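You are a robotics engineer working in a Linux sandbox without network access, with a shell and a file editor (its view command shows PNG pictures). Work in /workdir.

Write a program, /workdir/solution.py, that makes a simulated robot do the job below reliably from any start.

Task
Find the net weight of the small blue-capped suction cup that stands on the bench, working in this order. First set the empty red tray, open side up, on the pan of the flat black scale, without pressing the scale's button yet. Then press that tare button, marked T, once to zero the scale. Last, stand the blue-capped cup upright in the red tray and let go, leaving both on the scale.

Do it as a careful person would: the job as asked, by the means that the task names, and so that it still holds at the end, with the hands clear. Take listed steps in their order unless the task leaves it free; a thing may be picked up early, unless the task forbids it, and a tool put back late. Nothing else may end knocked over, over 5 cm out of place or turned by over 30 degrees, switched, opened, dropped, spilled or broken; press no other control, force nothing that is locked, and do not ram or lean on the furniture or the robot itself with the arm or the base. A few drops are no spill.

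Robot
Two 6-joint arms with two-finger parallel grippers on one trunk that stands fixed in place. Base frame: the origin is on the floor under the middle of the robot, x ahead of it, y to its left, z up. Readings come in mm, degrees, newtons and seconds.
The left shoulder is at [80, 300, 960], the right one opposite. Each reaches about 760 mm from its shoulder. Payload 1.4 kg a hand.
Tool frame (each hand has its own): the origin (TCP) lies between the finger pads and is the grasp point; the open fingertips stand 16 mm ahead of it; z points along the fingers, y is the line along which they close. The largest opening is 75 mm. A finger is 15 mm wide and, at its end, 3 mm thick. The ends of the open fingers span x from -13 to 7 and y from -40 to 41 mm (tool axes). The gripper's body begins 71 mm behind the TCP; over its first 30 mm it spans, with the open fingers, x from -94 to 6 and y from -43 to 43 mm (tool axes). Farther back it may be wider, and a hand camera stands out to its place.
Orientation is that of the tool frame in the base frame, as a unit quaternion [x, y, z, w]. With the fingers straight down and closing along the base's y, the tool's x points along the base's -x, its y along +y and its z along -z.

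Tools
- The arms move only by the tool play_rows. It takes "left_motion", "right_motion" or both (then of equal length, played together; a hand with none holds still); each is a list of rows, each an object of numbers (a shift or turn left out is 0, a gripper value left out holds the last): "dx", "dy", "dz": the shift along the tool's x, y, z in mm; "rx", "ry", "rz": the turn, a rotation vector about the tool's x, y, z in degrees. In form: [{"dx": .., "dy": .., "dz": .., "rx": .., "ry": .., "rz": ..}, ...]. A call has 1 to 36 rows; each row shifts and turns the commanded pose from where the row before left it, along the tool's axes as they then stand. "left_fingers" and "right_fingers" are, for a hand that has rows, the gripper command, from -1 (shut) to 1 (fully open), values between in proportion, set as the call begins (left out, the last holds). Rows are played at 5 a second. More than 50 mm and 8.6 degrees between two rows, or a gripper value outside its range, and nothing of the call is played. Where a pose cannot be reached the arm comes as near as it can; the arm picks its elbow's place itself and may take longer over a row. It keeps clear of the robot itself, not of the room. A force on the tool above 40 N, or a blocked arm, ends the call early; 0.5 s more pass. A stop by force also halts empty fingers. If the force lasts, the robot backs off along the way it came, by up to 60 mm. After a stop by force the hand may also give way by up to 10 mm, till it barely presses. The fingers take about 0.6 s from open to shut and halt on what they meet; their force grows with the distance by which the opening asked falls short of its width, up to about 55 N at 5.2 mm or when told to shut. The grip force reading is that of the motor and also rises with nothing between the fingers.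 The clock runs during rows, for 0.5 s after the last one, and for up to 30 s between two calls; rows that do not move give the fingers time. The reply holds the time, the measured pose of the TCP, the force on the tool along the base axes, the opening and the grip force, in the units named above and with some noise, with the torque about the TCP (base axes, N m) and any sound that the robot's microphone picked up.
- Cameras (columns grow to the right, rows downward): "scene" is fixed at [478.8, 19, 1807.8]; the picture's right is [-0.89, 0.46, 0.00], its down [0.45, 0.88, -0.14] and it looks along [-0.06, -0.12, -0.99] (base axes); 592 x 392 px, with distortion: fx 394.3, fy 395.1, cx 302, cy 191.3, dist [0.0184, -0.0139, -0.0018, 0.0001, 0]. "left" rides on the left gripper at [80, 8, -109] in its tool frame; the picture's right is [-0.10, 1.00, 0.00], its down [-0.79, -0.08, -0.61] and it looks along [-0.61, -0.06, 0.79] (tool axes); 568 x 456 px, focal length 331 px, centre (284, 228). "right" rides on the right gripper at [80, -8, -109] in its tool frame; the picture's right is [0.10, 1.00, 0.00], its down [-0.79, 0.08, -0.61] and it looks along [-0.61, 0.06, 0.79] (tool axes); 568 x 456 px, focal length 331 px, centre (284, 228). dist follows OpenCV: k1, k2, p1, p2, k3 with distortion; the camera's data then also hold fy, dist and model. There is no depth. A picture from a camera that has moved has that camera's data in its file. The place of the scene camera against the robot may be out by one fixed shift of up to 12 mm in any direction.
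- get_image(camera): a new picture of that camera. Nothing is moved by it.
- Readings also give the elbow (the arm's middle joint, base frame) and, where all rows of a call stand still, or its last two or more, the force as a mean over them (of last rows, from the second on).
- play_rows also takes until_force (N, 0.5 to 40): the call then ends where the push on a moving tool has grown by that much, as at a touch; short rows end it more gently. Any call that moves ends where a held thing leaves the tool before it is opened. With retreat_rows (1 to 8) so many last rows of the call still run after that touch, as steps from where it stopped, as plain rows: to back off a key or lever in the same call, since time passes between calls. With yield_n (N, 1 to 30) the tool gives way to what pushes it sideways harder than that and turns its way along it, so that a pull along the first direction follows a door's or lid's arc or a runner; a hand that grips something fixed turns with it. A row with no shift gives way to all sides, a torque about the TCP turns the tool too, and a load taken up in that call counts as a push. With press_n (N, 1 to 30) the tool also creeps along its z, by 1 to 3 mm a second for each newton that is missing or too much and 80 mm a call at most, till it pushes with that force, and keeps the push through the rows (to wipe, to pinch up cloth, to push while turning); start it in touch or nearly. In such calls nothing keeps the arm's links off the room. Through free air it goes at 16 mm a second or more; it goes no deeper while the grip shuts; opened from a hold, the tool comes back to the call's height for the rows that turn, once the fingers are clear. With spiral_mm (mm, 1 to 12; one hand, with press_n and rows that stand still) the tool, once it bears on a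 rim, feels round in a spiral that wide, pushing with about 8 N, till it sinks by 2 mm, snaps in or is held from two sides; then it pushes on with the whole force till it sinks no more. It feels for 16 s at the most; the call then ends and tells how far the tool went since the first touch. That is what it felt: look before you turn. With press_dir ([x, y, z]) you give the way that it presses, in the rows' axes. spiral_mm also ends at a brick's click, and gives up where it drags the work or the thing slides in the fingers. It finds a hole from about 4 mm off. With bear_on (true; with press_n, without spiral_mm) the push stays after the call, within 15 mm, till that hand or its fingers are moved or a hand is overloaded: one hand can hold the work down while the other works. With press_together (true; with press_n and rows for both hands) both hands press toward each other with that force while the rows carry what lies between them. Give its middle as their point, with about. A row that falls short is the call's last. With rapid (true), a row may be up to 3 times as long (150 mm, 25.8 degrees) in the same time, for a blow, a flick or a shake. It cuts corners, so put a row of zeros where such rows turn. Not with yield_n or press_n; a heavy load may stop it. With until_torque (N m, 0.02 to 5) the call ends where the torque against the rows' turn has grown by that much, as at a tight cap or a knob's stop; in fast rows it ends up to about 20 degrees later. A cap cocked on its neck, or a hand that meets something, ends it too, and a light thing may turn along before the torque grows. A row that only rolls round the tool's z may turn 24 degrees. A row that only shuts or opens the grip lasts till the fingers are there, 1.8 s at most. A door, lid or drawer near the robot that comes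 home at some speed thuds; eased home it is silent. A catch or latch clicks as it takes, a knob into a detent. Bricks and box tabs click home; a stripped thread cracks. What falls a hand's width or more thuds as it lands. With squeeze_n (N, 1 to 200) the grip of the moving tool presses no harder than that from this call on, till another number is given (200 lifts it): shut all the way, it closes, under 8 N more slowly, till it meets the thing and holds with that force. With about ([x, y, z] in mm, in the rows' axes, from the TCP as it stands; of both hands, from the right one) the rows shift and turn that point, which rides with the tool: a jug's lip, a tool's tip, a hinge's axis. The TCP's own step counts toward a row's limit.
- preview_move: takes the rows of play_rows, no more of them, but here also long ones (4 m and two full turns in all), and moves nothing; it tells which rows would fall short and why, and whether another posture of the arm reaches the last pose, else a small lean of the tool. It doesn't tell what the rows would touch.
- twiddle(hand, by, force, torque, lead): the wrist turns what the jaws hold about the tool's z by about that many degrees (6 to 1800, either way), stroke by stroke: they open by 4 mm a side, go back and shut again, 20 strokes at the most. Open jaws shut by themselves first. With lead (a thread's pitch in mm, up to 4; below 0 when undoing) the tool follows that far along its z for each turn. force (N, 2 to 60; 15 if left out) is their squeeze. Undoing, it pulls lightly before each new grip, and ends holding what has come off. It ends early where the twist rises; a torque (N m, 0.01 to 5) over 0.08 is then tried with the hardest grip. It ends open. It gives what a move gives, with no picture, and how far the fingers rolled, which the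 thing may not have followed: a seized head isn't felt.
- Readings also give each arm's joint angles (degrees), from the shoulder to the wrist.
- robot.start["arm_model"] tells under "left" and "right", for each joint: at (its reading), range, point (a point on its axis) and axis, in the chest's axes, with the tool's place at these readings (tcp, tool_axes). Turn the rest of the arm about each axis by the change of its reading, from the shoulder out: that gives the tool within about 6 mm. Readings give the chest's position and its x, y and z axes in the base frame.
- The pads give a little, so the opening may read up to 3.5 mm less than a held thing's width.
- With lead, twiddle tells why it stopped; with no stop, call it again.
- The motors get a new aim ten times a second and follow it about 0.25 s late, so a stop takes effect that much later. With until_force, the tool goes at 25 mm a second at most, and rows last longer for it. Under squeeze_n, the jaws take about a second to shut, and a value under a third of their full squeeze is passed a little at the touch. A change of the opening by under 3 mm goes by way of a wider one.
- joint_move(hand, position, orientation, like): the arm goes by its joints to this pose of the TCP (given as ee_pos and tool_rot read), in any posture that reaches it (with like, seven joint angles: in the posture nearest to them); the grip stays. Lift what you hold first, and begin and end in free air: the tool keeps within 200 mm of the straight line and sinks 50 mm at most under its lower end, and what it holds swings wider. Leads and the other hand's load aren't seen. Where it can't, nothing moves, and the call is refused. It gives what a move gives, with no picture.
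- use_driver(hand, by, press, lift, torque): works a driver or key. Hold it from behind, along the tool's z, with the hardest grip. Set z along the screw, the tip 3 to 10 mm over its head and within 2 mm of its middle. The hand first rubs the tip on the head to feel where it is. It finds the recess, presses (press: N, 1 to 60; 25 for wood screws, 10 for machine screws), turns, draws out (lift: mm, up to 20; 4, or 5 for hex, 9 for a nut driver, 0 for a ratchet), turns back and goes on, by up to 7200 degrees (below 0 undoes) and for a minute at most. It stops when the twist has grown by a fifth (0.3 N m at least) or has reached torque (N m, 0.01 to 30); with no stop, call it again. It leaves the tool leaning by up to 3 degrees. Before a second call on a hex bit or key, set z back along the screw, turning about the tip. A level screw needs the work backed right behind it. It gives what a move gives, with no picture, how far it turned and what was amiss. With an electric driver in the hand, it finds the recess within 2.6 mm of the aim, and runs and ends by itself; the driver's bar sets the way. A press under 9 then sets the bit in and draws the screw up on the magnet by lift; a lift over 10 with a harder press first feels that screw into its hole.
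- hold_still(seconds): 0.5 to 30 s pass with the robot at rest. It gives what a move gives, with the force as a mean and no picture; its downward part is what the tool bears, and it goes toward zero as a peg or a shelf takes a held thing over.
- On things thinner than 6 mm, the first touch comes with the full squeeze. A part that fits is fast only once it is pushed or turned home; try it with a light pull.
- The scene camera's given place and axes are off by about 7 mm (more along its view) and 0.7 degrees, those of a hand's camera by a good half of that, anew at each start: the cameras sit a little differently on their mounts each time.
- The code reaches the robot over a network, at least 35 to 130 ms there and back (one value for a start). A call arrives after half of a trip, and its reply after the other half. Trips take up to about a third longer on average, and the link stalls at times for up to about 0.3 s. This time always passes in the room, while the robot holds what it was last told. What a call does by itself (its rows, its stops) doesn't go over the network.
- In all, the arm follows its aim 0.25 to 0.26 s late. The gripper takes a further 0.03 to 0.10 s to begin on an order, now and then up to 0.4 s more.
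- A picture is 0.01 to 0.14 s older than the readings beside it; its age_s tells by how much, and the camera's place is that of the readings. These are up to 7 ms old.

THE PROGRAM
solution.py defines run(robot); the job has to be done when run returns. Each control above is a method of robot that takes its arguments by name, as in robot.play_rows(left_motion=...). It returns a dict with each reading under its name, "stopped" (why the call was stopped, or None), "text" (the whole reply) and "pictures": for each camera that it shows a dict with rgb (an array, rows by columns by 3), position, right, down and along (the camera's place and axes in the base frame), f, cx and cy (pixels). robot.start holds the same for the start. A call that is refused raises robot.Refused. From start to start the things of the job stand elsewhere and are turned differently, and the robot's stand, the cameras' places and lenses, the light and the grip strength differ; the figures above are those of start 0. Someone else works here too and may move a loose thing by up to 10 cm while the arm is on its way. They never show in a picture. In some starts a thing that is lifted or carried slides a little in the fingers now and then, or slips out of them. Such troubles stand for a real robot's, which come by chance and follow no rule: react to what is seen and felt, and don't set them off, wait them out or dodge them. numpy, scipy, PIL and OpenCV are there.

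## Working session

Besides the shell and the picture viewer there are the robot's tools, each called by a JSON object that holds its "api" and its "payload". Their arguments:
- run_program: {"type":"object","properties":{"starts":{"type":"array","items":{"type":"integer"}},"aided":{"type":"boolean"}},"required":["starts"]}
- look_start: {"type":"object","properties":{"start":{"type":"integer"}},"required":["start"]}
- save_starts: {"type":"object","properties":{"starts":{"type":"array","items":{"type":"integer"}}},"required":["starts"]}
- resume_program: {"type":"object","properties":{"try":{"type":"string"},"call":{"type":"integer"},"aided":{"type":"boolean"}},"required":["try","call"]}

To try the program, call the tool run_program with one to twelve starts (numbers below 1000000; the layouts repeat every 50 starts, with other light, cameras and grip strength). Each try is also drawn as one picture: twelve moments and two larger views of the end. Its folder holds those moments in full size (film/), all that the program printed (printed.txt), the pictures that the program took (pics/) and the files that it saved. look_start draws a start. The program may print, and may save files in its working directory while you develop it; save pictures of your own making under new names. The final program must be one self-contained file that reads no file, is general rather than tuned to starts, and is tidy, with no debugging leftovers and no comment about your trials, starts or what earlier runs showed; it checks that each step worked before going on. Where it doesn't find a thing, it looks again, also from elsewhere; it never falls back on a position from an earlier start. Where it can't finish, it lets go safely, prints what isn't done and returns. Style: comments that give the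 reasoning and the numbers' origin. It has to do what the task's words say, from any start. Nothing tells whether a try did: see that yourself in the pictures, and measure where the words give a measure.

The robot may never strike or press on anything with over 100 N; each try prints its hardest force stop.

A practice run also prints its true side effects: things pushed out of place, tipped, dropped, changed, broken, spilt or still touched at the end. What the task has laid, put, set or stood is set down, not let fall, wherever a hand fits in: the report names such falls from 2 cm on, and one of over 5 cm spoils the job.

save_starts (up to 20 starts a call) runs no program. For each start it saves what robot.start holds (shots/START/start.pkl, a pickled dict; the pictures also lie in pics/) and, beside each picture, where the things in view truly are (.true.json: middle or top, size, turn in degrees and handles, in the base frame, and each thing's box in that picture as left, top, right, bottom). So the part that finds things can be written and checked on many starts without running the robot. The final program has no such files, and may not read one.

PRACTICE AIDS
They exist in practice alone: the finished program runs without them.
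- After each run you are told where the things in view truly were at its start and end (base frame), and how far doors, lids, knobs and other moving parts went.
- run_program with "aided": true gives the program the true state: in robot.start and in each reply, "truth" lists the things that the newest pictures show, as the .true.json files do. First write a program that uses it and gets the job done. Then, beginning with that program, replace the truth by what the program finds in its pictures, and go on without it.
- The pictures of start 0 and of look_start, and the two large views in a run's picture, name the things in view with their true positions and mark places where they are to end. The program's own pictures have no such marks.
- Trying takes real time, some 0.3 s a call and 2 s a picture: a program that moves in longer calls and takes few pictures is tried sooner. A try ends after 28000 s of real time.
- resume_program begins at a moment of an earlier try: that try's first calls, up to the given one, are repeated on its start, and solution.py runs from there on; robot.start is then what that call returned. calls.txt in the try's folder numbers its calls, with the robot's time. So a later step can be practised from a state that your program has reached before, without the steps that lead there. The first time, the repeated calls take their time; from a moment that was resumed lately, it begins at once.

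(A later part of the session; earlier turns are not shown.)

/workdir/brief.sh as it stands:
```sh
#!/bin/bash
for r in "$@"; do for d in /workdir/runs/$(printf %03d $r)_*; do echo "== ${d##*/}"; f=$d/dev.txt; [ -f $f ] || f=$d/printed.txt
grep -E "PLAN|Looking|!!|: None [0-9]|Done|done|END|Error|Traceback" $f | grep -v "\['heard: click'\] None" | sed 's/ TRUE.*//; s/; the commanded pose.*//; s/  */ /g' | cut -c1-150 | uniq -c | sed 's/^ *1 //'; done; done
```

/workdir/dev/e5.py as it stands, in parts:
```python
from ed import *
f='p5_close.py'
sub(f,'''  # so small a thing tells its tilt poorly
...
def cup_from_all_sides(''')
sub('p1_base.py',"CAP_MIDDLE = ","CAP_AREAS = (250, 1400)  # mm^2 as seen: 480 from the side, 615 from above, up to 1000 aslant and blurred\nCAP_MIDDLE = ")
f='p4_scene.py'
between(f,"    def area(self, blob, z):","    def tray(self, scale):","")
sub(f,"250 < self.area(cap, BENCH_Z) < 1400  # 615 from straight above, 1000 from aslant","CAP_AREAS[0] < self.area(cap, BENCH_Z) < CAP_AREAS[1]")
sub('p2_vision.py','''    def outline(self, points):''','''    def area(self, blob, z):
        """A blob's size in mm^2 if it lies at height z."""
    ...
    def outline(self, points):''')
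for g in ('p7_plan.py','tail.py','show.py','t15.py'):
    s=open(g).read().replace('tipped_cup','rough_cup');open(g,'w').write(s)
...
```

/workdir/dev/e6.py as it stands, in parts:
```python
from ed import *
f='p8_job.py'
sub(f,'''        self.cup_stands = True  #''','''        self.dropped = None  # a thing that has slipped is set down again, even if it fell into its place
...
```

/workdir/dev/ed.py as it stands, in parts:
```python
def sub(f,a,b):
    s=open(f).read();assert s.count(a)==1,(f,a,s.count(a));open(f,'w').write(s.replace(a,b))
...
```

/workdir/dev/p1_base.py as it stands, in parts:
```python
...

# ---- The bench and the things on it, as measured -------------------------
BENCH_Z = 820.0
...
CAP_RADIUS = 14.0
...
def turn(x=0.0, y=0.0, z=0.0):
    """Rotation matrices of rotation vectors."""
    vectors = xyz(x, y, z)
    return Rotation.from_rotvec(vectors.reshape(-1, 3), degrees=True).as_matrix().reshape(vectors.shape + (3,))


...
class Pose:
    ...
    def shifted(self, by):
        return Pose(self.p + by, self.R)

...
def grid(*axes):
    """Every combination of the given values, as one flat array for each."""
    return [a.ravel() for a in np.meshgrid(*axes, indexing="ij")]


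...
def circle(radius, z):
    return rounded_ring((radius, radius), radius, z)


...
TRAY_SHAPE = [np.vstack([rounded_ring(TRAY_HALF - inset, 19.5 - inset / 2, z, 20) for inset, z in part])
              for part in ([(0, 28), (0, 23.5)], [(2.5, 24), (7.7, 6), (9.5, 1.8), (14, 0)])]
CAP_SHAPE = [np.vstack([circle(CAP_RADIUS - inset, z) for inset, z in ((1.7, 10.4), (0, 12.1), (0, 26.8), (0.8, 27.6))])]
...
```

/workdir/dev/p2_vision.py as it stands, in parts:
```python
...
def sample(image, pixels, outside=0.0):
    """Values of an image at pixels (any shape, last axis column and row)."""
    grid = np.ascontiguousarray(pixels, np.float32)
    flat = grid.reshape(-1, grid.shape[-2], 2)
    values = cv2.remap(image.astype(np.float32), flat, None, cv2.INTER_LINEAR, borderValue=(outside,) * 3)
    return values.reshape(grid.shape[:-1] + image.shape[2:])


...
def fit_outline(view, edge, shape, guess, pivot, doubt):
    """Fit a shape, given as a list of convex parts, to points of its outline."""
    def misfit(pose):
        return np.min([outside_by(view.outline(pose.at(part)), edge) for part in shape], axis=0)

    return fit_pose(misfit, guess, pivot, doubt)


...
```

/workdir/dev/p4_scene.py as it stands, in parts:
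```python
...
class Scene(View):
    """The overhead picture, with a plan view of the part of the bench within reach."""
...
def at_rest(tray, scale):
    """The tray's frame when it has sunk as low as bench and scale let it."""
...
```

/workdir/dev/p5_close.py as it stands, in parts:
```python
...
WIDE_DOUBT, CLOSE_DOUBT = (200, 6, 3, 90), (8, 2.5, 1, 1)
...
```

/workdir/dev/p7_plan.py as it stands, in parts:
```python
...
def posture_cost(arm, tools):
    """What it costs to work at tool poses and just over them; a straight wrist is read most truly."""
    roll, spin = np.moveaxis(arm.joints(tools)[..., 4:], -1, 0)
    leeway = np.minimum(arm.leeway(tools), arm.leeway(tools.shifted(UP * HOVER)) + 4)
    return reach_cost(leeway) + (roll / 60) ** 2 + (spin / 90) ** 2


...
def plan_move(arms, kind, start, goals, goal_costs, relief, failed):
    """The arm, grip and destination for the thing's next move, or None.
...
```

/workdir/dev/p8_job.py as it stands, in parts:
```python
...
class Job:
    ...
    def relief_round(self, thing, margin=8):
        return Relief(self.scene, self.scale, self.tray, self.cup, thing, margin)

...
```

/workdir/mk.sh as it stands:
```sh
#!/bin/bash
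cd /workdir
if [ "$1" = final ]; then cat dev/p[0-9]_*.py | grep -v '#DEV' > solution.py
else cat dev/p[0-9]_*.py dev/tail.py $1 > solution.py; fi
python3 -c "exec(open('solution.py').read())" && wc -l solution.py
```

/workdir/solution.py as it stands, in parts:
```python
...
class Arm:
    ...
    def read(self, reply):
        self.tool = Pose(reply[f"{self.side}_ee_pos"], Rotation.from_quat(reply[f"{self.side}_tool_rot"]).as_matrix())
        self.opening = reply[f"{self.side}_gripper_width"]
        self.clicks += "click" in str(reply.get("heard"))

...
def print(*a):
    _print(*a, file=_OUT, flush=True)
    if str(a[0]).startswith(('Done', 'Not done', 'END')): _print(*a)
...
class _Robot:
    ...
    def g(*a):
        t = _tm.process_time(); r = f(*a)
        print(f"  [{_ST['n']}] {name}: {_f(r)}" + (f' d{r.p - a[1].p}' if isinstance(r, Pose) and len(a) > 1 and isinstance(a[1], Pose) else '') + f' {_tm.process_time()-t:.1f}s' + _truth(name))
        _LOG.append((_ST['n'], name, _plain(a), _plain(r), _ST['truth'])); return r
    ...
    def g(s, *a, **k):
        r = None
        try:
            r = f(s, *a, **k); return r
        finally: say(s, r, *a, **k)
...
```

{"api": "run_program", "payload": {"starts": [50,51,52,53,54,55,56,57,58,59,60,61]}}

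```text
start 50: the program ran to its end; ended at 131 s after 72 calls; force stops 0; side effects: none; picture: runs/016_start50/film.png
truly, at the start (base frame, mm): red hold tray middle [564.0, 6.0, 834.0], turned -71.0 degrees; check scale pan top [548.0, -340.0, 838.0], turned -90.0 degrees; check scale tare button middle [444.0, -395.0, 839.0], slid to -0.0 (shut 0.0, open 2.0); blue-capped suction cup middle [394.0, -65.0, 841.0], turned 70.0 degrees; red hold tray top [564.0, 6.0, 824.0], turned -71.0 degrees; check scale middle [530.0, -340.0, 829.0], turned -90.0 degrees; spares drawer middle [562.0, -232.0, 701.0], slid to 0.0 (shut 0.0, open 340.0)
truly, at the end (base frame, mm): red hold tray middle [547.0, -342.0, 852.0], turned -180.0 degrees; check scale pan top [548.0, -340.0, 838.0], turned -90.0 degrees; check scale tare button middle [444.0, -395.0, 839.0], slid to -0.0 (shut 0.0, open 2.0); blue-capped suction cup middle [549.0, -337.0, 863.0], turned 42.0 degrees; red hold tray top [547.0, -342.0, 842.0], turned -180.0 degrees; check scale middle [530.0, -340.0, 829.0], turned -90.0 degrees
truly, parts that move: check scale tare button slides from 0 (shut) to 2 (open) mm: -0 at the start, -0 to 2 on the way, -0 at the end; spares drawer slides from 0 (shut) to 340 (open) mm: 0 at the start, 0 to 0 on the way, 0 at the end; tool drawer slides from 0 (shut) to 340 (open) mm: 0 at the start, 0 to 0 on the way, 0 at the end
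Done. The cup's net weight is 16 g.
END calls 72 time 130.5

start 51: the program ran to its end; ended at 177 s after 94 calls; force stops 0; side effects: none; picture: runs/016_start51/film.png
truly, at the start (base frame, mm): red hold tray middle [577.0, 143.0, 834.0], turned -80.0 degrees; check scale pan top [548.0, -75.0, 838.0], turned -90.0 degrees; check scale tare button middle [444.0, -130.0, 839.0], slid to -0.0 (shut 0.0, open 2.0); blue-capped suction cup middle [514.0, 309.0, 841.0], turned -149.0 degrees; red hold tray top [577.0, 143.0, 824.0], turned -80.0 degrees; check scale middle [530.0, -75.0, 829.0], turned -90.0 degrees; spares drawer middle [562.0, -182.0, 701.0], slid to 0.0 (shut 0.0, open 340.0)
truly, at the end (base frame, mm): red hold tray middle [555.0, -79.0, 852.0], turned -175.0 degrees; check scale pan top [548.0, -75.0, 838.0], turned -90.0 degrees; check scale tare button middle [444.0, -130.0, 839.0], slid to -0.0 (shut 0.0, open 2.0); blue-capped suction cup middle [562.0, -79.0, 863.0], turned 173.0 degrees; red hold tray top [555.0, -79.0, 842.0], turned -175.0 degrees
truly, parts that move: check scale tare button slides from 0 (shut) to 2 (open) mm: -0 at the start, -0 to 2 on the way, -0 at the end; spares drawer slides from 0 (shut) to 340 (open) mm: 0 at the start, 0 to 0 on the way, 0 at the end; emergency stop slides from 0 (shut) to 8 (open) mm: 0 at the start, 0 to 0 on the way, 0 at the end; belt stop button slides from 0 (shut) to 4 (open) mm: -0 at the start, -0 to -0 on the way, -0 at the end; count reset button slides from 0 (shut) to 4 (open) mm: -0 at the start, -0 to -0 on the way, -0 at the end; belt start button slides from 0 (shut) to 4 (open) mm: -0 at the start, -0 to -0 on the way, -0 at the end
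Done. The cup's net weight is 16 g.
END calls 94 time 177.1

start 52: the program ran to its end; ended at 133 s after 75 calls; force stops 0; side effects: none; picture: runs/016_start52/film.png
truly, at the start (base frame, mm): red hold tray middle [518.0, -106.0, 834.0], turned 86.0 degrees; check scale pan top [548.0, -410.0, 838.0], turned -90.0 degrees; check scale tare button middle [444.0, -465.0, 839.0], slid to -0.0 (shut 0.0, open 2.0); blue-capped suction cup middle [469.0, 19.0, 841.0], turned -94.0 degrees; red hold tray top [518.0, -106.0, 824.0], turned 86.0 degrees; check scale middle [530.0, -410.0, 829.0], turned -90.0 degrees; spares drawer middle [562.0, -232.0, 701.0], slid to 0.0 (shut 0.0, open 340.0)
truly, at the end (base frame, mm): red hold tray middle [548.0, -412.0, 852.0], turned 5.0 degrees; check scale pan top [548.0, -410.0, 838.0], turned -90.0 degrees; check scale tare button middle [444.0, -465.0, 839.0], slid to -0.0 (shut 0.0, open 2.0); blue-capped suction cup middle [553.0, -410.0, 863.0], turned -134.0 degrees; red hold tray top [548.0, -412.0, 842.0], turned 5.0 degrees; check scale middle [530.0, -410.0, 829.0], turned -90.0 degrees
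truly, parts that move: check scale tare button slides from 0 (shut) to 2 (open) mm: -0 at the start, -0 to 2 on the way, -0 at the end; spares drawer slides from 0 (shut) to 340 (open) mm: 0 at the start, 0 to 0 on the way, 0 at the end; tool drawer slides from 0 (shut) to 340 (open) mm: 0 at the start, 0 to 0 on the way, 0 at the end
Done. The cup's net weight is 16 g.
END calls 75 time 132.9

start 53: the program ran to its end; ended at 227 s after 129 calls; force stops 0; side effects: none; picture: runs/016_start53/film.png
truly, at the start (base frame, mm): red hold tray middle [649.0, 59.0, 834.0], turned 118.0 degrees; check scale pan top [548.0, -173.0, 838.0], turned -90.0 degrees; check scale tare button middle [444.0, -228.0, 839.0], slid to -0.0 (shut 0.0, open 2.0); blue-capped suction cup middle [515.0, 215.0, 841.0], turned 31.0 degrees; red hold tray top [649.0, 59.0, 824.0], turned 118.0 degrees; check scale middle [530.0, -173.0, 829.0], turned -90.0 degrees; spares drawer middle [562.0, -82.0, 701.0], slid to 0.0 (shut 0.0, open 340.0)
truly, at the end (base frame, mm): red hold tray middle [554.0, -176.0, 852.0], turned -180.0 degrees; check scale pan top [548.0, -173.0, 838.0], turned -90.0 degrees; check scale tare button middle [444.0, -228.0, 839.0], slid to -0.0 (shut 0.0, open 2.0); blue-capped suction cup middle [556.0, -172.0, 863.0], turned -14.0 degrees; red hold tray top [554.0, -176.0, 842.0], turned -180.0 degrees
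truly, parts that move: check scale tare button slides from 0 (shut) to 2 (open) mm: -0 at the start, -0 to 2 on the way, -0 at the end; spares drawer slides from 0 (shut) to 340 (open) mm: 0 at the start, 0 to 0 on the way, 0 at the end; tool drawer slides from 0 (shut) to 340 (open) mm: 0 at the start, 0 to 0 on the way, 0 at the end
Done. The cup's net weight is 16 g.
END calls 129 time 227.2

start 54: the program ran to its end; ended at 150 s after 86 calls; force stops 0; side effects: none; picture: runs/016_start54/film.png
truly, at the start (base frame, mm): red hold tray middle [627.0, -85.0, 834.0], turned 148.0 degrees; check scale pan top [548.0, -410.0, 838.0], turned -90.0 degrees; check scale tare button middle [444.0, -465.0, 839.0], slid to -0.0 (shut 0.0, open 2.0); blue-capped suction cup middle [474.0, 29.0, 841.0], turned 91.0 degrees; red hold tray top [627.0, -85.0, 824.0], turned 148.0 degrees; check scale middle [530.0, -410.0, 829.0], turned -90.0 degrees; spares drawer middle [562.0, -232.0, 701.0], slid to 0.0 (shut 0.0, open 340.0)
truly, at the end (base frame, mm): red hold tray middle [550.0, -410.0, 852.0], turned -180.0 degrees; check scale pan top [548.0, -410.0, 838.0], turned -90.0 degrees; check scale tare button middle [444.0, -465.0, 839.0], slid to -0.0 (shut 0.0, open 2.0); blue-capped suction cup middle [553.0, -404.0, 863.0], turned 42.0 degrees; red hold tray top [550.0, -410.0, 842.0], turned -180.0 degrees; check scale middle [530.0, -410.0, 829.0], turned -90.0 degrees
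truly, parts that move: check scale tare button slides from 0 (shut) to 2 (open) mm: -0 at the start, -0 to 2 on the way, -0 at the end; spares drawer slides from 0 (shut) to 340 (open) mm: 0 at the start, 0 to 0 on the way, 0 at the end; tool drawer slides from 0 (shut) to 340 (open) mm: 0 at the start, 0 to 0 on the way, 0 at the end
Done. The cup's net weight is 16 g.
END calls 86 time 149.6

start 55: the program ran to its end; ended at 138 s after 79 calls; force stops 0; side effects: none; picture: runs/016_start55/film.png
truly, at the start (base frame, mm): red hold tray middle [617.0, -139.0, 834.0], turned -146.0 degrees; check scale pan top [548.0, -376.0, 838.0], turned -90.0 degrees; check scale tare button middle [444.0, -431.0, 839.0], slid to -0.0 (shut 0.0, open 2.0); blue-capped suction cup middle [487.0, 86.0, 841.0], turned 44.0 degrees; red hold tray top [617.0, -139.0, 824.0], turned -146.0 degrees; check scale middle [530.0, -376.0, 829.0], turned -90.0 degrees; spares drawer middle [562.0, -232.0, 701.0], slid to 0.0 (shut 0.0, open 340.0)
truly, at the end (base frame, mm): red hold tray middle [550.0, -379.0, 852.0], turned 180.0 degrees; check scale pan top [548.0, -376.0, 838.0], turned -90.0 degrees; check scale tare button middle [444.0, -431.0, 839.0], slid to -0.0 (shut 0.0, open 2.0); blue-capped suction cup middle [550.0, -375.0, 863.0], turned -12.0 degrees; red hold tray top [550.0, -379.0, 842.0], turned 180.0 degrees; check scale middle [530.0, -376.0, 829.0], turned -90.0 degrees
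truly, parts that move: check scale tare button slides from 0 (shut) to 2 (open) mm: -0 at the start, -0 to 2 on the way, -0 at the end; spares drawer slides from 0 (shut) to 340 (open) mm: 0 at the start, 0 to 0 on the way, 0 at the end; tool drawer slides from 0 (shut) to 340 (open) mm: 0 at the start, 0 to 0 on the way, 0 at the end
Done. The cup's net weight is 16 g.
END calls 79 time 138.3

start 56: the program ran to its end; ended at 166 s after 89 calls; force stops 0; side effects: none; picture: runs/016_start56/film.png
truly, at the start (base frame, mm): red hold tray middle [432.0, 270.0, 834.0], turned 13.0 degrees; check scale pan top [498.0, 36.0, 838.0], turned -90.0 degrees; check scale tare button middle [394.0, -19.0, 839.0], slid to -0.0 (shut 0.0, open 2.0); blue-capped suction cup middle [507.0, 516.0, 841.0], turned -36.0 degrees; red hold tray top [432.0, 270.0, 824.0], turned 13.0 degrees; spares drawer middle [512.0, -132.0, 701.0], slid to 0.0 (shut 0.0, open 340.0); check scale middle [480.0, 36.0, 829.0], turned -90.0 degrees; weed killer sachet middle [655.0, -540.0, 823.0], turned 13.0 degrees
truly, at the end (base frame, mm): red hold tray middle [500.0, 36.0, 852.0], turned 0.0 degrees; check scale pan top [498.0, 36.0, 838.0], turned -90.0 degrees; check scale tare button middle [394.0, -19.0, 839.0], slid to -0.0 (shut 0.0, open 2.0); blue-capped suction cup middle [509.0, 39.0, 863.0], turned -87.0 degrees; red hold tray top [500.0, 36.0, 842.0], turned 0.0 degrees; tool drawer middle [512.0, -562.0, 701.0], slid to 0.0 (shut 0.0, open 340.0)
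truly, parts that move: check scale tare button slides from 0 (shut) to 2 (open) mm: -0 at the start, -0 to 2 on the way, -0 at the end; spares drawer slides from 0 (shut) to 340 (open) mm: 0 at the start, 0 to 0 on the way, 0 at the end; tool drawer slides from 0 (shut) to 340 (open) mm: 0 at the start, 0 to 0 on the way, 0 at the end; emergency stop slides from 0 (shut) to 8 (open) mm: 0 at the start, 0 to 0 on the way, 0 at the end; belt stop button slides from 0 (shut) to 4 (open) mm: -0 at the start, -0 to -0 on the way, -0 at the end; belt start button slides from 0 (shut) to 4 (open) mm: -0 at the start, -0 to -0 on the way, -0 at the end; belt direction switch turns from 0 (shut) to 60 (open) degrees: 0 at the start, 0 to 0 on the way, 0 at the end; belt speed switch turns from 0 (shut) to 60 (open) degrees: 0 at the start, 0 to 0 on the way, 0 at the end
Done. The cup's net weight is 16 g.
END calls 89 time 165.5

start 57: the program ran to its end; ended at 181 s after 98 calls; force stops 0; side effects: none; picture: runs/016_start57/film.png
truly, at the start (base frame, mm): red hold tray middle [643.0, 35.0, 834.0], turned 112.0 degrees; check scale pan top [548.0, -198.0, 838.0], turned -90.0 degrees; check scale tare button middle [444.0, -253.0, 839.0], slid to -0.0 (shut 0.0, open 2.0); blue-capped suction cup middle [461.0, 46.0, 841.0], turned 91.0 degrees; red hold tray top [643.0, 35.0, 824.0], turned 112.0 degrees; check scale middle [530.0, -198.0, 829.0], turned -90.0 degrees; spares drawer middle [562.0, -82.0, 701.0], slid to 0.0 (shut 0.0, open 340.0)
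truly, at the end (base frame, mm): red hold tray middle [550.0, -199.0, 852.0], turned 0.0 degrees; check scale pan top [548.0, -198.0, 838.0], turned -90.0 degrees; check scale tare button middle [444.0, -253.0, 839.0], slid to -0.0 (shut 0.0, open 2.0); blue-capped suction cup middle [551.0, -196.0, 863.0], turned 76.0 degrees; red hold tray top [550.0, -199.0, 842.0], turned 0.0 degrees
truly, parts that move: check scale tare button slides from 0 (shut) to 2 (open) mm: -0 at the start, -0 to 2 on the way, -0 at the end; spares drawer slides from 0 (shut) to 340 (open) mm: 0 at the start, 0 to 0 on the way, 0 at the end; tool drawer slides from 0 (shut) to 340 (open) mm: 0 at the start, 0 to 0 on the way, 0 at the end
Done. The cup's net weight is 16 g.
END calls 98 time 181.1

start 58: the program ran to its end; ended at 137 s after 76 calls; force stops 0; side effects: none; picture: runs/016_start58/film.png
truly, at the start (base frame, mm): red hold tray middle [556.0, -102.0, 834.0], turned -72.0 degrees; check scale pan top [548.0, -355.0, 838.0], turned -90.0 degrees; check scale tare button middle [444.0, -410.0, 839.0], slid to -0.0 (shut 0.0, open 2.0); blue-capped suction cup middle [455.0, 139.0, 841.0], turned -81.0 degrees; red hold tray top [556.0, -102.0, 824.0], turned -72.0 degrees; check scale middle [530.0, -355.0, 829.0], turned -90.0 degrees; spares drawer middle [562.0, -182.0, 701.0], slid to 0.0 (shut 0.0, open 340.0)
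truly, at the end (base frame, mm): red hold tray middle [550.0, -353.0, 852.0], turned -175.0 degrees; check scale pan top [548.0, -355.0, 838.0], turned -90.0 degrees; check scale tare button middle [444.0, -410.0, 839.0], slid to -0.0 (shut 0.0, open 2.0); blue-capped suction cup middle [548.0, -350.0, 863.0], turned -136.0 degrees; red hold tray top [550.0, -353.0, 842.0], turned -175.0 degrees; check scale middle [530.0, -355.0, 829.0], turned -90.0 degrees
truly, parts that move: check scale tare button slides from 0 (shut) to 2 (open) mm: -0 at the start, -0 to 2 on the way, -0 at the end; spares drawer slides from 0 (shut) to 340 (open) mm: 0 at the start, 0 to 0 on the way, 0 at the end; tool drawer slides from 0 (shut) to 340 (open) mm: 0 at the start, 0 to 0 on the way, 0 at the end
Done. The cup's net weight is 16 g.
END calls 76 time 136.7

start 59: the program ran to its end; ended at 131 s after 74 calls; force stops 0; side effects: none; picture: runs/016_start59/film.png
truly, at the start (base frame, mm): red hold tray middle [650.0, -20.0, 834.0], turned 46.0 degrees; check scale pan top [548.0, -246.0, 838.0], turned -90.0 degrees; check scale tare button middle [444.0, -301.0, 839.0], slid to -0.0 (shut 0.0, open 2.0); blue-capped suction cup middle [413.0, 83.0, 841.0], turned -67.0 degrees; red hold tray top [650.0, -20.0, 824.0], turned 46.0 degrees; check scale middle [530.0, -246.0, 829.0], turned -90.0 degrees; spares drawer middle [562.0, -182.0, 701.0], slid to 0.0 (shut 0.0, open 340.0)
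truly, at the end (base frame, mm): red hold tray middle [549.0, -251.0, 852.0], turned -2.0 degrees; check scale pan top [548.0, -246.0, 838.0], turned -90.0 degrees; check scale tare button middle [444.0, -301.0, 839.0], slid to -0.0 (shut 0.0, open 2.0); blue-capped suction cup middle [553.0, -249.0, 863.0], turned -99.0 degrees; red hold tray top [549.0, -251.0, 842.0], turned -2.0 degrees; check scale middle [530.0, -246.0, 829.0], turned -90.0 degrees
truly, parts that move: check scale tare button slides from 0 (shut) to 2 (open) mm: -0 at the start, -0 to 2 on the way, -0 at the end; spares drawer slides from 0 (shut) to 340 (open) mm: 0 at the start, 0 to 0 on the way, 0 at the end; tool drawer slides from 0 (shut) to 340 (open) mm: 0 at the start, 0 to 0 on the way, 0 at the end
Done. The cup's net weight is 16 g.
END calls 74 time 130.9

start 60: the program ran to its end; ended at 127 s after 72 calls; force stops 0; side effects: none; picture: runs/016_start60/film.png
truly, at the start (base frame, mm): red hold tray middle [580.0, -87.0, 834.0], turned -87.0 degrees; check scale pan top [548.0, -337.0, 838.0], turned -90.0 degrees; check scale tare button middle [444.0, -392.0, 839.0], slid to -0.0 (shut 0.0, open 2.0); blue-capped suction cup middle [491.0, 47.0, 841.0], turned 74.0 degrees; red hold tray top [580.0, -87.0, 824.0], turned -87.0 degrees; check scale middle [530.0, -337.0, 829.0], turned -90.0 degrees; spares drawer middle [562.0, -132.0, 701.0], slid to 0.0 (shut 0.0, open 340.0)
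truly, at the end (base frame, mm): red hold tray middle [552.0, -338.0, 852.0], turned 180.0 degrees; check scale pan top [548.0, -337.0, 838.0], turned -90.0 degrees; check scale tare button middle [444.0, -392.0, 839.0], slid to -0.0 (shut 0.0, open 2.0); blue-capped suction cup middle [554.0, -333.0, 863.0], turned 45.0 degrees; red hold tray top [552.0, -338.0, 842.0], turned 180.0 degrees; check scale middle [530.0, -337.0, 829.0], turned -90.0 degrees
truly, parts that move: check scale tare button slides from 0 (shut) to 2 (open) mm: -0 at the start, -0 to 2 on the way, -0 at the end; spares drawer slides from 0 (shut) to 340 (open) mm: 0 at the start, 0 to 0 on the way, 0 at the end; tool drawer slides from 0 (shut) to 340 (open) mm: 0 at the start, 0 to 0 on the way, 0 at the end
Done. The cup's net weight is 16 g.
END calls 72 time 126.8

start 61: the program ran to its end; ended at 145 s after 78 calls; force stops 0; side effects: none; picture: runs/016_start61/film.png
truly, at the start (base frame, mm): red hold tray middle [561.0, 92.0, 834.0], turned 73.0 degrees; check scale pan top [548.0, -132.0, 838.0], turned -90.0 degrees; check scale tare button middle [444.0, -187.0, 839.0], slid to -0.0 (shut 0.0, open 2.0); blue-capped suction cup middle [547.0, 235.0, 841.0], turned -75.0 degrees; red hold tray top [561.0, 92.0, 824.0], turned 73.0 degrees; check scale middle [530.0, -132.0, 829.0], turned -90.0 degrees; spares drawer middle [562.0, -182.0, 701.0], slid to 0.0 (shut 0.0, open 340.0)
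truly, at the end (base frame, mm): red hold tray middle [551.0, -132.0, 852.0], turned 5.0 degrees; check scale pan top [548.0, -132.0, 838.0], turned -90.0 degrees; check scale tare button middle [444.0, -187.0, 839.0], slid to -0.0 (shut 0.0, open 2.0); blue-capped suction cup middle [538.0, -104.0, 863.0], turned -116.0 degrees; red hold tray top [551.0, -132.0, 842.0], turned 5.0 degrees
truly, parts that move: check scale tare button slides from 0 (shut) to 2 (open) mm: -0 at the start, -0 to 2 on the way, -0 at the end; spares drawer slides from 0 (shut) to 340 (open) mm: 0 at the start, 0 to 0 on the way, 0 at the end; emergency stop slides from 0 (shut) to 8 (open) mm: 0 at the start, 0 to 0 on the way, 0 at the end
Done. The cup's net weight is 16 g.
END calls 78 time 145.1
```

```bash
cd /workdir && ./brief.sh 16
```

```text
== 016_start50
PLAN tray right grip [ 0. 96.5 24. ] yaw0.0 tilt21.5 end [ 553.7 -339.5 838. ] yaw0.3 tilt0.0 2.2s
PLAN cup right grip [ 0. 0. 23.] yaw30.0 tilt20.0 end [ 549.1 -341.9 842. ] yaw-29.9 tilt0.0 2.8s
Done. The cup's net weight is 16 g.
END calls 72 time 130.5
== 016_start51
PLAN tray left grip [-66.5 0. 24. ] yaw-90.0 tilt35.8 end [546. -65.7 838. ] yaw5.5 tilt0.0 1.0s
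PLAN cup left grip [ 0. 0. 23.] yaw0.0 tilt40.0 end [545.6 -66.4 842. ] yaw-40.3 tilt0.0 1.1s
Looking again: the cup is not where it was seen before.
PLAN cup left grip [ 0. 0. 23.] yaw0.0 tilt40.0 end [545.6 -66.4 842. ] yaw-40.3 tilt0.0 1.2s
Done. The cup's net weight is 16 g.
END calls 94 time 177.1
== 016_start52
PLAN tray right grip [-66.5 0. 24. ] yaw-90.0 tilt21.5 end [ 556.8 -410.1 838. ] yaw5.9 tilt0.0 4.5s
PLAN cup right grip [ 0. 0. 23.] yaw30.0 tilt20.0 end [ 553.5 -412.3 842. ] yaw-39.1 tilt0.0 2.6s
Done. The cup's net weight is 16 g.
END calls 75 time 132.9
== 016_start53
PLAN tray left grip [ 0. 96.5 24. ] yaw180.0 tilt31.0 end [550. 50. 820.] yaw150.0 tilt0.0 1.1s
PLAN tray right grip [ 0. 96.5 24. ] yaw180.0 tilt21.5 end [ 545.9 -173.5 838. ] yaw179.9 tilt0.0 1.0s
PLAN cup left grip [ 0. 0. 23.] yaw-15.0 tilt20.0 end [480. 0. 820.] yaw-30.0 tilt0.0 1.3s
 [72] rough_cup: None 0.0s
 [72] close_cup: None 0.1s
Looking again: the hand camera does not find the cup.
PLAN cup left grip [ 0. 0. 23.] yaw-15.0 tilt20.0 end [480. 0. 820.] yaw-30.0 tilt0.0 1.3s
PLAN cup right grip [ 0. 0. 23.] yaw30.0 tilt20.0 end [ 546.9 -176.3 842. ] yaw-14.3 tilt0.0 2.3s
Done. The cup's net weight is 16 g.
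END calls 129 time 227.2
== 016_start54
PLAN tray right grip [ 0. 96.5 24. ] yaw180.0 tilt26.2 end [ 538.7 -414.9 838. ] yaw179.0 tilt0.0 2.8s
Looking again: the tray is not where it was seen before.
PLAN tray right grip [ 0. 96.5 24. ] yaw180.0 tilt31.0 end [ 538.7 -414.8 838. ] yaw179.1 tilt0.0 3.0s
PLAN cup right grip [ 0. 0. 23.] yaw30.0 tilt20.0 end [ 538.9 -413.8 842. ] yaw-45.4 tilt0.0 2.7s
Done. The cup's net weight is 16 g.
END calls 86 time 149.6
== 016_start55
PLAN tray right grip [ 0. 96.5 24. ] yaw0.0 tilt26.2 end [ 547.4 -374.2 838. ] yaw-0.1 tilt0.0 3.6s
PLAN cup right grip [ 0. 0. 23.] yaw45.0 tilt30.0 end [ 545.6 -377.5 842. ] yaw-44.9 tilt0.0 1.6s
Done. The cup's net weight is 16 g.
END calls 79 time 138.3
== 016_start56
PLAN tray left grip [ 0. 96.5 24. ] yaw0.0 tilt21.5 end [499.9 36. 838. ] yaw0.3 tilt0.0 1.2s
Looking again: the tray is not where it was seen before.
PLAN tray left grip [ 0. 96.5 24. ] yaw0.0 tilt21.5 end [499.9 36. 838. ] yaw0.3 tilt0.0 1.6s
PLAN cup left grip [ 0. 0. 23.] yaw30.0 tilt20.0 end [498.2 36.5 842. ] yaw-60.1 tilt0.0 1.2s
Done. The cup's net weight is 16 g.
END calls 89 time 165.5
== 016_start57
PLAN tray left grip [ 0. 96.5 24. ] yaw180.0 tilt35.8 end [625. -10. 820.] yaw90.0 tilt0.0 1.4s
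PLAN tray right grip [ 0. 96.5 24. ] yaw0.0 tilt31.0 end [ 558.5 -190.6 838. ] yaw0.4 tilt0.0 1.7s
PLAN cup right grip [ 0. 0. 23.] yaw30.0 tilt25.0 end [ 558.3 -192. 842. ] yaw-14.5 tilt0.0 2.5s
Done. The cup's net weight is 16 g.
END calls 98 time 181.1
== 016_start58
PLAN tray right grip [-66.5 0. 24. ] yaw-90.0 tilt26.2 end [ 541.3 -350.4 838. ] yaw4.5 tilt0.0 2.7s
PLAN cup right grip [ 0. 0. 23.] yaw45.0 tilt35.0 end [ 540. -349. 842.] yaw-55.3 tilt0.0 1.5s
Done. The cup's net weight is 16 g.
END calls 76 time 136.7
== 016_start59
PLAN tray right grip [ 0. 96.5 24. ] yaw0.0 tilt40.7 end [ 548.2 -241.1 838. ] yaw-0.3 tilt0.0 1.1s
PLAN cup right grip [ 0. 0. 23.] yaw45.0 tilt20.0 end [ 546.9 -246.1 842. ] yaw-31.9 tilt0.0 2.4s
Done. The cup's net weight is 16 g.
END calls 74 time 130.9
== 016_start60
PLAN tray right grip [ 0. 96.5 24. ] yaw0.0 tilt21.5 end [ 553.9 -334.3 838. ] yaw-0.3 tilt0.0 1.9s
PLAN cup right grip [ 0. 0. 23.] yaw30.0 tilt30.0 end [ 553.6 -334.7 842. ] yaw-30.2 tilt0.0 2.4s
Done. The cup's net weight is 16 g.
END calls 72 time 126.8
== 016_start61
PLAN tray right grip [ 0. 96.5 24. ] yaw0.0 tilt35.8 end [ 539. -126.5 838. ] yaw4.6 tilt0.0 0.6s
PLAN cup left grip [ 0. 0. 23.] yaw0.0 tilt40.0 end [522. -98. 842.] yaw-40.5 tilt0.0 1.3s
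Done. The cup's net weight is 16 g.
END calls 78 time 145.1
```

View /workdir/runs/016_start53/film.png

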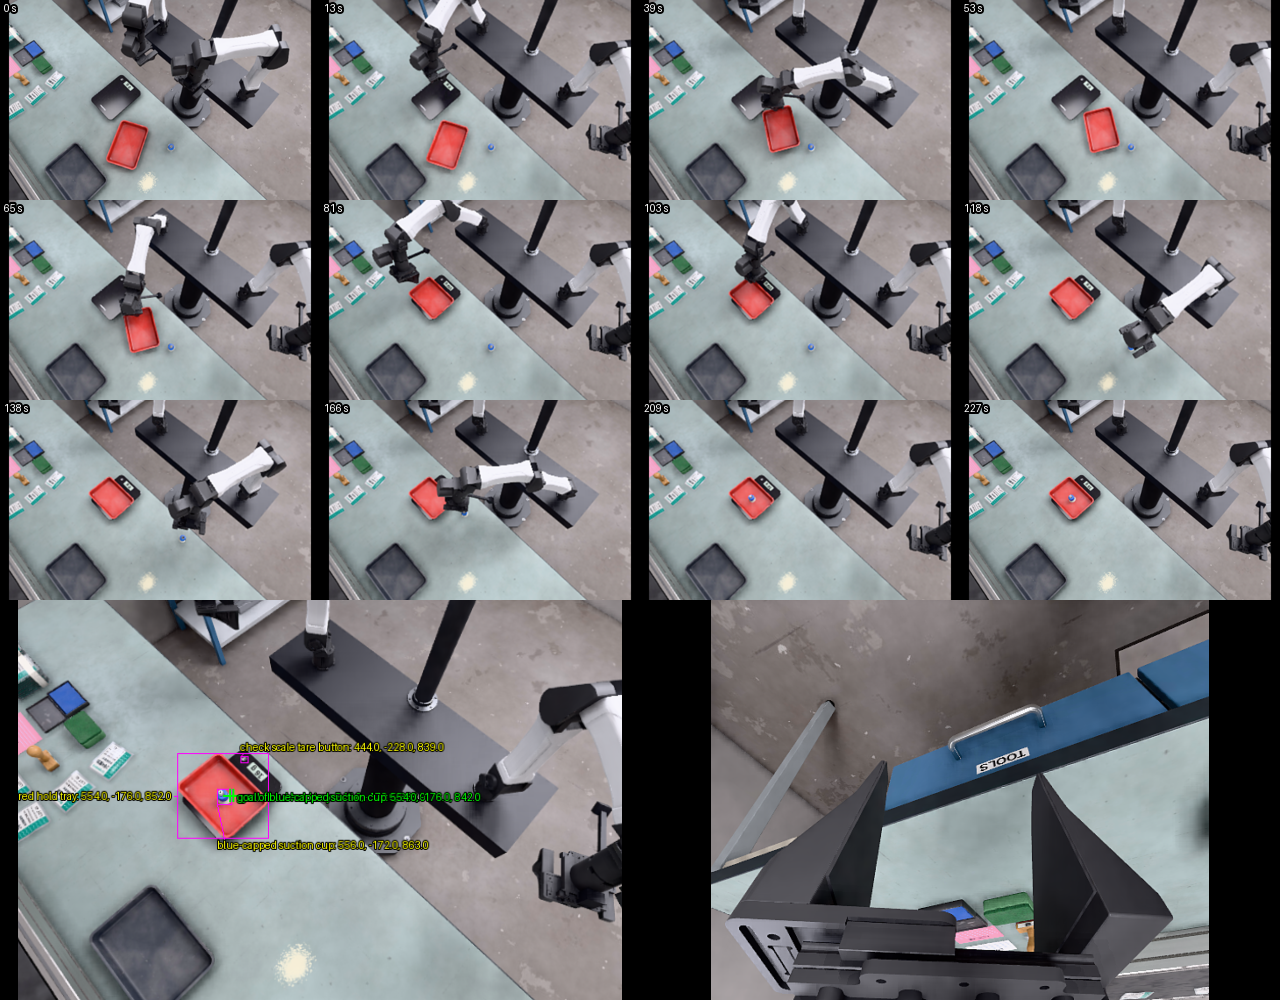

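```bash
cd /workdir && ./mk.sh final && (python3 -m pyflakes solution.py 2>/dev/null || echo nopyflakes); awk 'length>120{print FILENAME": "FNR": "length}' solution.py; python3 - <<'E'
import re,ast,collections
src=open('/workdir/solution.py').read()
t=ast.parse(src)
defs=set()
for n in ast.walk(t):
    if isinstance(n,(ast.FunctionDef,ast.ClassDef)): defs.add(n.name)
    if isinstance(n,ast.Name) and isinstance(n.ctx,ast.Store): defs.add(n.id)
    if isinstance(n,ast.Attribute) and isinstance(n.ctx,ast.Store): defs.add(n.attr)
uses=collections.Counter()
for n in ast.walk(t):
    if isinstance(n,ast.Name) and isinstance(n.ctx,ast.Load): uses[n.id]+=1
    if isinstance(n,ast.Attribute) and isinstance(n.ctx,ast.Load): uses[n.attr]+=1
print([d for d in defs if not uses[d]])
# unused params
for n in ast.walk(t):
    if isinstance(n,ast.FunctionDef):
        names={x.id for x in ast.walk(n) if isinstance(x,ast.Name)}
        u=[a.arg for a in n.args.args if a.arg not in names and not a.arg.startswith('_') and a.arg not in('self','cls')]
        if u: print(n.name,u)
E
grep -n -i -E "start [0-9]|trial|earlier run|debug|DEV|TODO" solution.py; tail -c 200 solution.py | cat -A | tail -5
```

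```text
1509 solution.py
nopyflakes
solution.py: 171: 121
solution.py: 452: 121
solution.py: 484: 121
solution.py: 565: 125
solution.py: 944: 121
solution.py: 1075: 121
solution.py: 1350: 124
solution.py: 1380: 122
['__matmul__', '__getitem__', '_', 'run']
(f"Done. The cup's net weight is {job.net_weight()}.")$
    except (Unfinished, robot.Refused) as reason:$
        print(f"Not done: {job.steps_left()} ({reason}).")$
    finally:$
        job.withdraw()$
```

```bash
cd /workdir && grep -E "^\s*\[(6[6-9]|7[0-6])\]|SURVEY|Looking" runs/016_start53/dev.txt | cut -c1-200; ls runs/016_start53; cat runs/016_start53/printed.txt | head
```

```text
SURVEY [3] t7.0 scale [ 549.2 -179.1  838. ] yaw-0.0 tilt0.0 (1.90) tray [666.3  53.3 820. ] yaw118.0 tilt0.0 cup [532.4 209.1 820. ] yaw0.0 tilt0.0 shift None
SURVEY [9] t16.9 scale [ 524.9 -173.5  838. ] yaw-0.1 tilt0.0 (1.87) tray [642.1  59.  820. ] yaw117.9 tilt0.0 cup [508.1 214.7 820. ] yaw0.0 tilt0.0 shift [-24.2   5.6  -0. ]
SURVEY [31] t52.9 scale [ 524.9 -173.5  838. ] yaw-0.1 tilt0.0 (1.84) tray [549.3  50.2 820. ] yaw149.9 tilt0.0 cup [508.1 214.7 820. ] yaw0.0 tilt0.0 shift [-24.2   5.6  -0. ]
SURVEY [52] t85.8 scale [ 524.7 -174.2  838. ] yaw-0.0 tilt0.0 (1.83) tray [ 546.9 -176.3  838. ] yaw0.8 tilt0.0 cup [508.1 214.7 820. ] yaw0.0 tilt0.0 shift [-24.2   5.6  -0. ]
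     [66] t112.3 r to [ 203.2 -504.8 1000. ] yaw-27.5 tilt10.0 err[-0.8  0.1  0.1] F[1.2, -1.9, 1.9] w75.2 lw56
SURVEY [67] t112.3 scale [ 524.7 -174.1  838. ] yaw-0.1 tilt0.0 (1.85) tray [ 546.9 -176.3  838. ] yaw0.8 tilt0.0 cup [508.1 214.7 820. ] yaw0.0 tilt0.0 shift [-24.2   5.6  -0. ]
     [68] t118.2 l to [477.9 221.4 948.6] yaw-13.6 tilt21.3 err[ 0.2  0.7 -1.1] F[-4.6, 0.7, -0.1] w74.5 lw85
  [69] close_cup: [519.  209.8 821.6] yaw1.3 tilt1.8 d[ 2.7  0.8 -1.4] 0.0s
     [70] t120.1 l to [518.7 210.4 879.6] yaw-13.7 tilt21.3 err[-0.5 -1.1 -0. ] F[-5.9, 2.5, -0.7] w74.5 lw79
     [71] fingers 62.0 -> 62.9 f0.1 at [520.6 208.5 880.1]
  [72] rough_cup: None 0.0s
  [72] close_cup: None 0.1s
Looking again: the hand camera does not find the cup.
     [73] t123.5 l to [520.6 208.5 940. ] yaw-13.7 tilt21.6 err[ 0.6 -1.  -0.5] F[-5.4, 2.2, -2.3] w62.9 lw53
     [74] fingers 75.0 -> 74.5 f0.1 at [521.9 208.1 940.9]
     [75] t128.8 l to [ 203.4  504.8 1000. ] yaw27.5 tilt10.0 err[-0.5 -1.1  0.1] F[2.5, 2.2, 2.6] w74.5 lw56
SURVEY [76] t128.8 scale [ 524.7 -174.2  838. ] yaw-0.0 tilt0.0 (1.85) tray [ 546.9 -176.3  838. ] yaw0.8 tilt0.0 cup [438.  224.7 820. ] yaw0.0 tilt0.0 shift [-24.2   5.6  -0. ]
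SURVEY [101] t173.4 scale [ 524.7 -174.2  838. ] yaw-0.1 tilt0.0 (1.85) tray [ 546.9 -176.3  838. ] yaw0.7 tilt0.0 cup [481.3  -1.8 820. ] yaw0.0 tilt0.0 shift [-24.2   5.6  -0. ]
SURVEY [120] t208.6 scale [ 524.7 -174.2  838. ] yaw-0.1 tilt0.0 (1.84) tray [ 546.8 -176.3  838. ] yaw0.8 tilt0.0 cup [ 550. -171.  842.] yaw0.0 tilt0.0 shift [-24.2   5.6  -0. ]
calls.txt
dev.txt
film
film.png
joints.pkl
log.pkl
pics
printed.txt
solution.py
Done. The cup's net weight is 16 g.
END calls 129 time 227.2
```

```bash
cd /workdir && for n in 171 452 484 565 944 1075 1350 1380; do sed -n "${n}p" solution.py; done; cat dev/ed.py
```

```text
CAP_SHAPE = [np.vstack([circle(CAP_RADIUS - inset, z) for inset, z in ((1.7, 10.4), (0, 12.1), (0, 26.8), (0.8, 27.6))])]
            for plan, parts in ((pale, ((body, -1.3), (display, 1))), (not_dark, ((beside_display, -0.7), (border, 1)))):
            fits = [fit_outline(self, edge, TRAY_SHAPE, at_rest(g, scale), g.p, (200, 0.01, 0.001, 90)) for g in guesses]
        pose, misfit = fit_outline(view, edge, CAP_SHAPE, guess.shifted(shift * (doubt[0] > 50)), pivot, (*doubt[:3], 0.001))
        cell = np.clip(np.round((points[..., :2] - Scene.ORIGIN) / Scene.CELL).astype(int), 0, np.array(chart.shape) - 1)
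        axes = turn(z=first.yaw + turned * (last.yaw - first.yaw)) @ attitude @ turn(*np.outer(pitch, turned)) @ grip.R.T
            plan = plan_move(self.arms, kind, thing, goals, goal_costs, self.relief_round(thing, margin), self.failed_grips)
        costs = np.array([posture_cost(arm, self.scale @ touches) for arm in self.arms]) + (heading / 50) ** 2 + lean / 30
def sub(f,a,b):
    s=open(f).read();assert s.count(a)==1,(f,a,s.count(a));open(f,'w').write(s.replace(a,b))
def between(f,a,b,new):
    s=open(f).read();i=s.index(a);j=s.index(b,i) if b else len(s);open(f,'w').write(s[:i]+new+s[j:])
```

```bash
cd /workdir && rm -rf dev_bak3 && mkdir dev_bak3 && cp dev/p[0-9]_*.py dev_bak3/ && cd dev && python3 - <<'E'
from ed import *
sub('p1_base.py','''CAP_SHAPE = [np.vstack([circle(CAP_RADIUS - inset, z) for inset, z in ((1.7, 10.4), (0, 12.1), (0, 26.8), (0.8, 27.6))])]''',
'''CAP_SHAPE = [np.vstack([circle(CAP_RADIUS - inset, z)
                        for inset, z in ((1.7, 10.4), (0, 12.1), (0, 26.8), (0.8, 27.6))])]''')
sub('p1_base.py','''# ---- The bench and the things on it, as measured -------------------------''','''# ---- The bench and the things on it; sizes measured in the pictures ------''')
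sub('p4_scene.py','''            for plan, parts in ((pale, ((body, -1.3), (display, 1))), (not_dark, ((beside_display, -0.7), (border, 1)))):''',
'''            for plan, parts in ((pale, [(body, -1.3), (display, 1)]),
                                (not_dark, [(beside_display, -0.7), (border, 1)])):''')
sub('p4_scene.py','''            fits = [fit_outline(self, edge, TRAY_SHAPE, at_rest(g, scale), g.p, (200, 0.01, 0.001, 90)) for g in guesses]''',
'''            fits = [fit_outline(self, edge, TRAY_SHAPE, at_rest(guess, scale), guess.p, (200, 0.01, 0.001, 90))
                    for guess in guesses]''')
sub('p5_close.py','''        pose, misfit = fit_outline(view, edge, CAP_SHAPE, guess.shifted(shift * (doubt[0] > 50)), pivot, (*doubt[:3], 0.001))''',
'''        first = guess.shifted(shift) if doubt == WIDE_DOUBT else guess
        pose, misfit = fit_outline(view, edge, CAP_SHAPE, first, pivot, (*doubt[:3], 0.001))  # round: no heading''')
sub('p7_plan.py','''        cell = np.clip(np.round((points[..., :2] - Scene.ORIGIN) / Scene.CELL).astype(int), 0, np.array(chart.shape) - 1)
''','''        cell = np.round((points[..., :2] - Scene.ORIGIN) / Scene.CELL).astype(int).clip(0, np.array(chart.shape) - 1)
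''')
sub('p7_plan.py','''        axes = turn(z=first.yaw + turned * (last.yaw - first.yaw)) @ attitude @ turn(*np.outer(pitch, turned)) @ grip.R.T
''','''        heading = first.yaw + turned * (last.yaw - first.yaw)
        axes = turn(z=heading) @ attitude @ turn(*np.outer(pitch, turned)) @ grip.R.T
''')
sub('p8_job.py','''            plan = plan_move(self.arms, kind, thing, goals, goal_costs, self.relief_round(thing, margin), self.failed_grips)
''','''            relief = self.relief_round(thing, margin)
            plan = plan_move(self.arms, kind, thing, goals, goal_costs, relief, self.failed_grips)
''')
sub('p8_job.py','''        costs = np.array([posture_cost(arm, self.scale @ touches) for arm in self.arms]) + (heading / 50) ** 2 + lean / 30
''','''        costs = np.array([posture_cost(arm, self.scale @ touches) for arm in self.arms])
        costs += (heading / 50) ** 2 + lean / 30  # square on and steep is best: the finger then cannot skid
''')
sub('p2_vision.py','''    grid = np.ascontiguousarray(pixels, np.float32)
    flat = grid.reshape(-1, grid.shape[-2], 2)
''','''    pixels = np.ascontiguousarray(pixels, np.float32)
    flat = pixels.reshape(-1, pixels.shape[-2], 2)
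''')
sub('p2_vision.py','''values.reshape(grid.shape[:-1]''','''values.reshape(pixels.shape[:-1]''')
E
cd .. && ./mk.sh final && awk 'length>120{print FILENAME": "FNR": "length}' solution.py; ./mk.sh
```

```text
1516 solution.py
1608 solution.py
```

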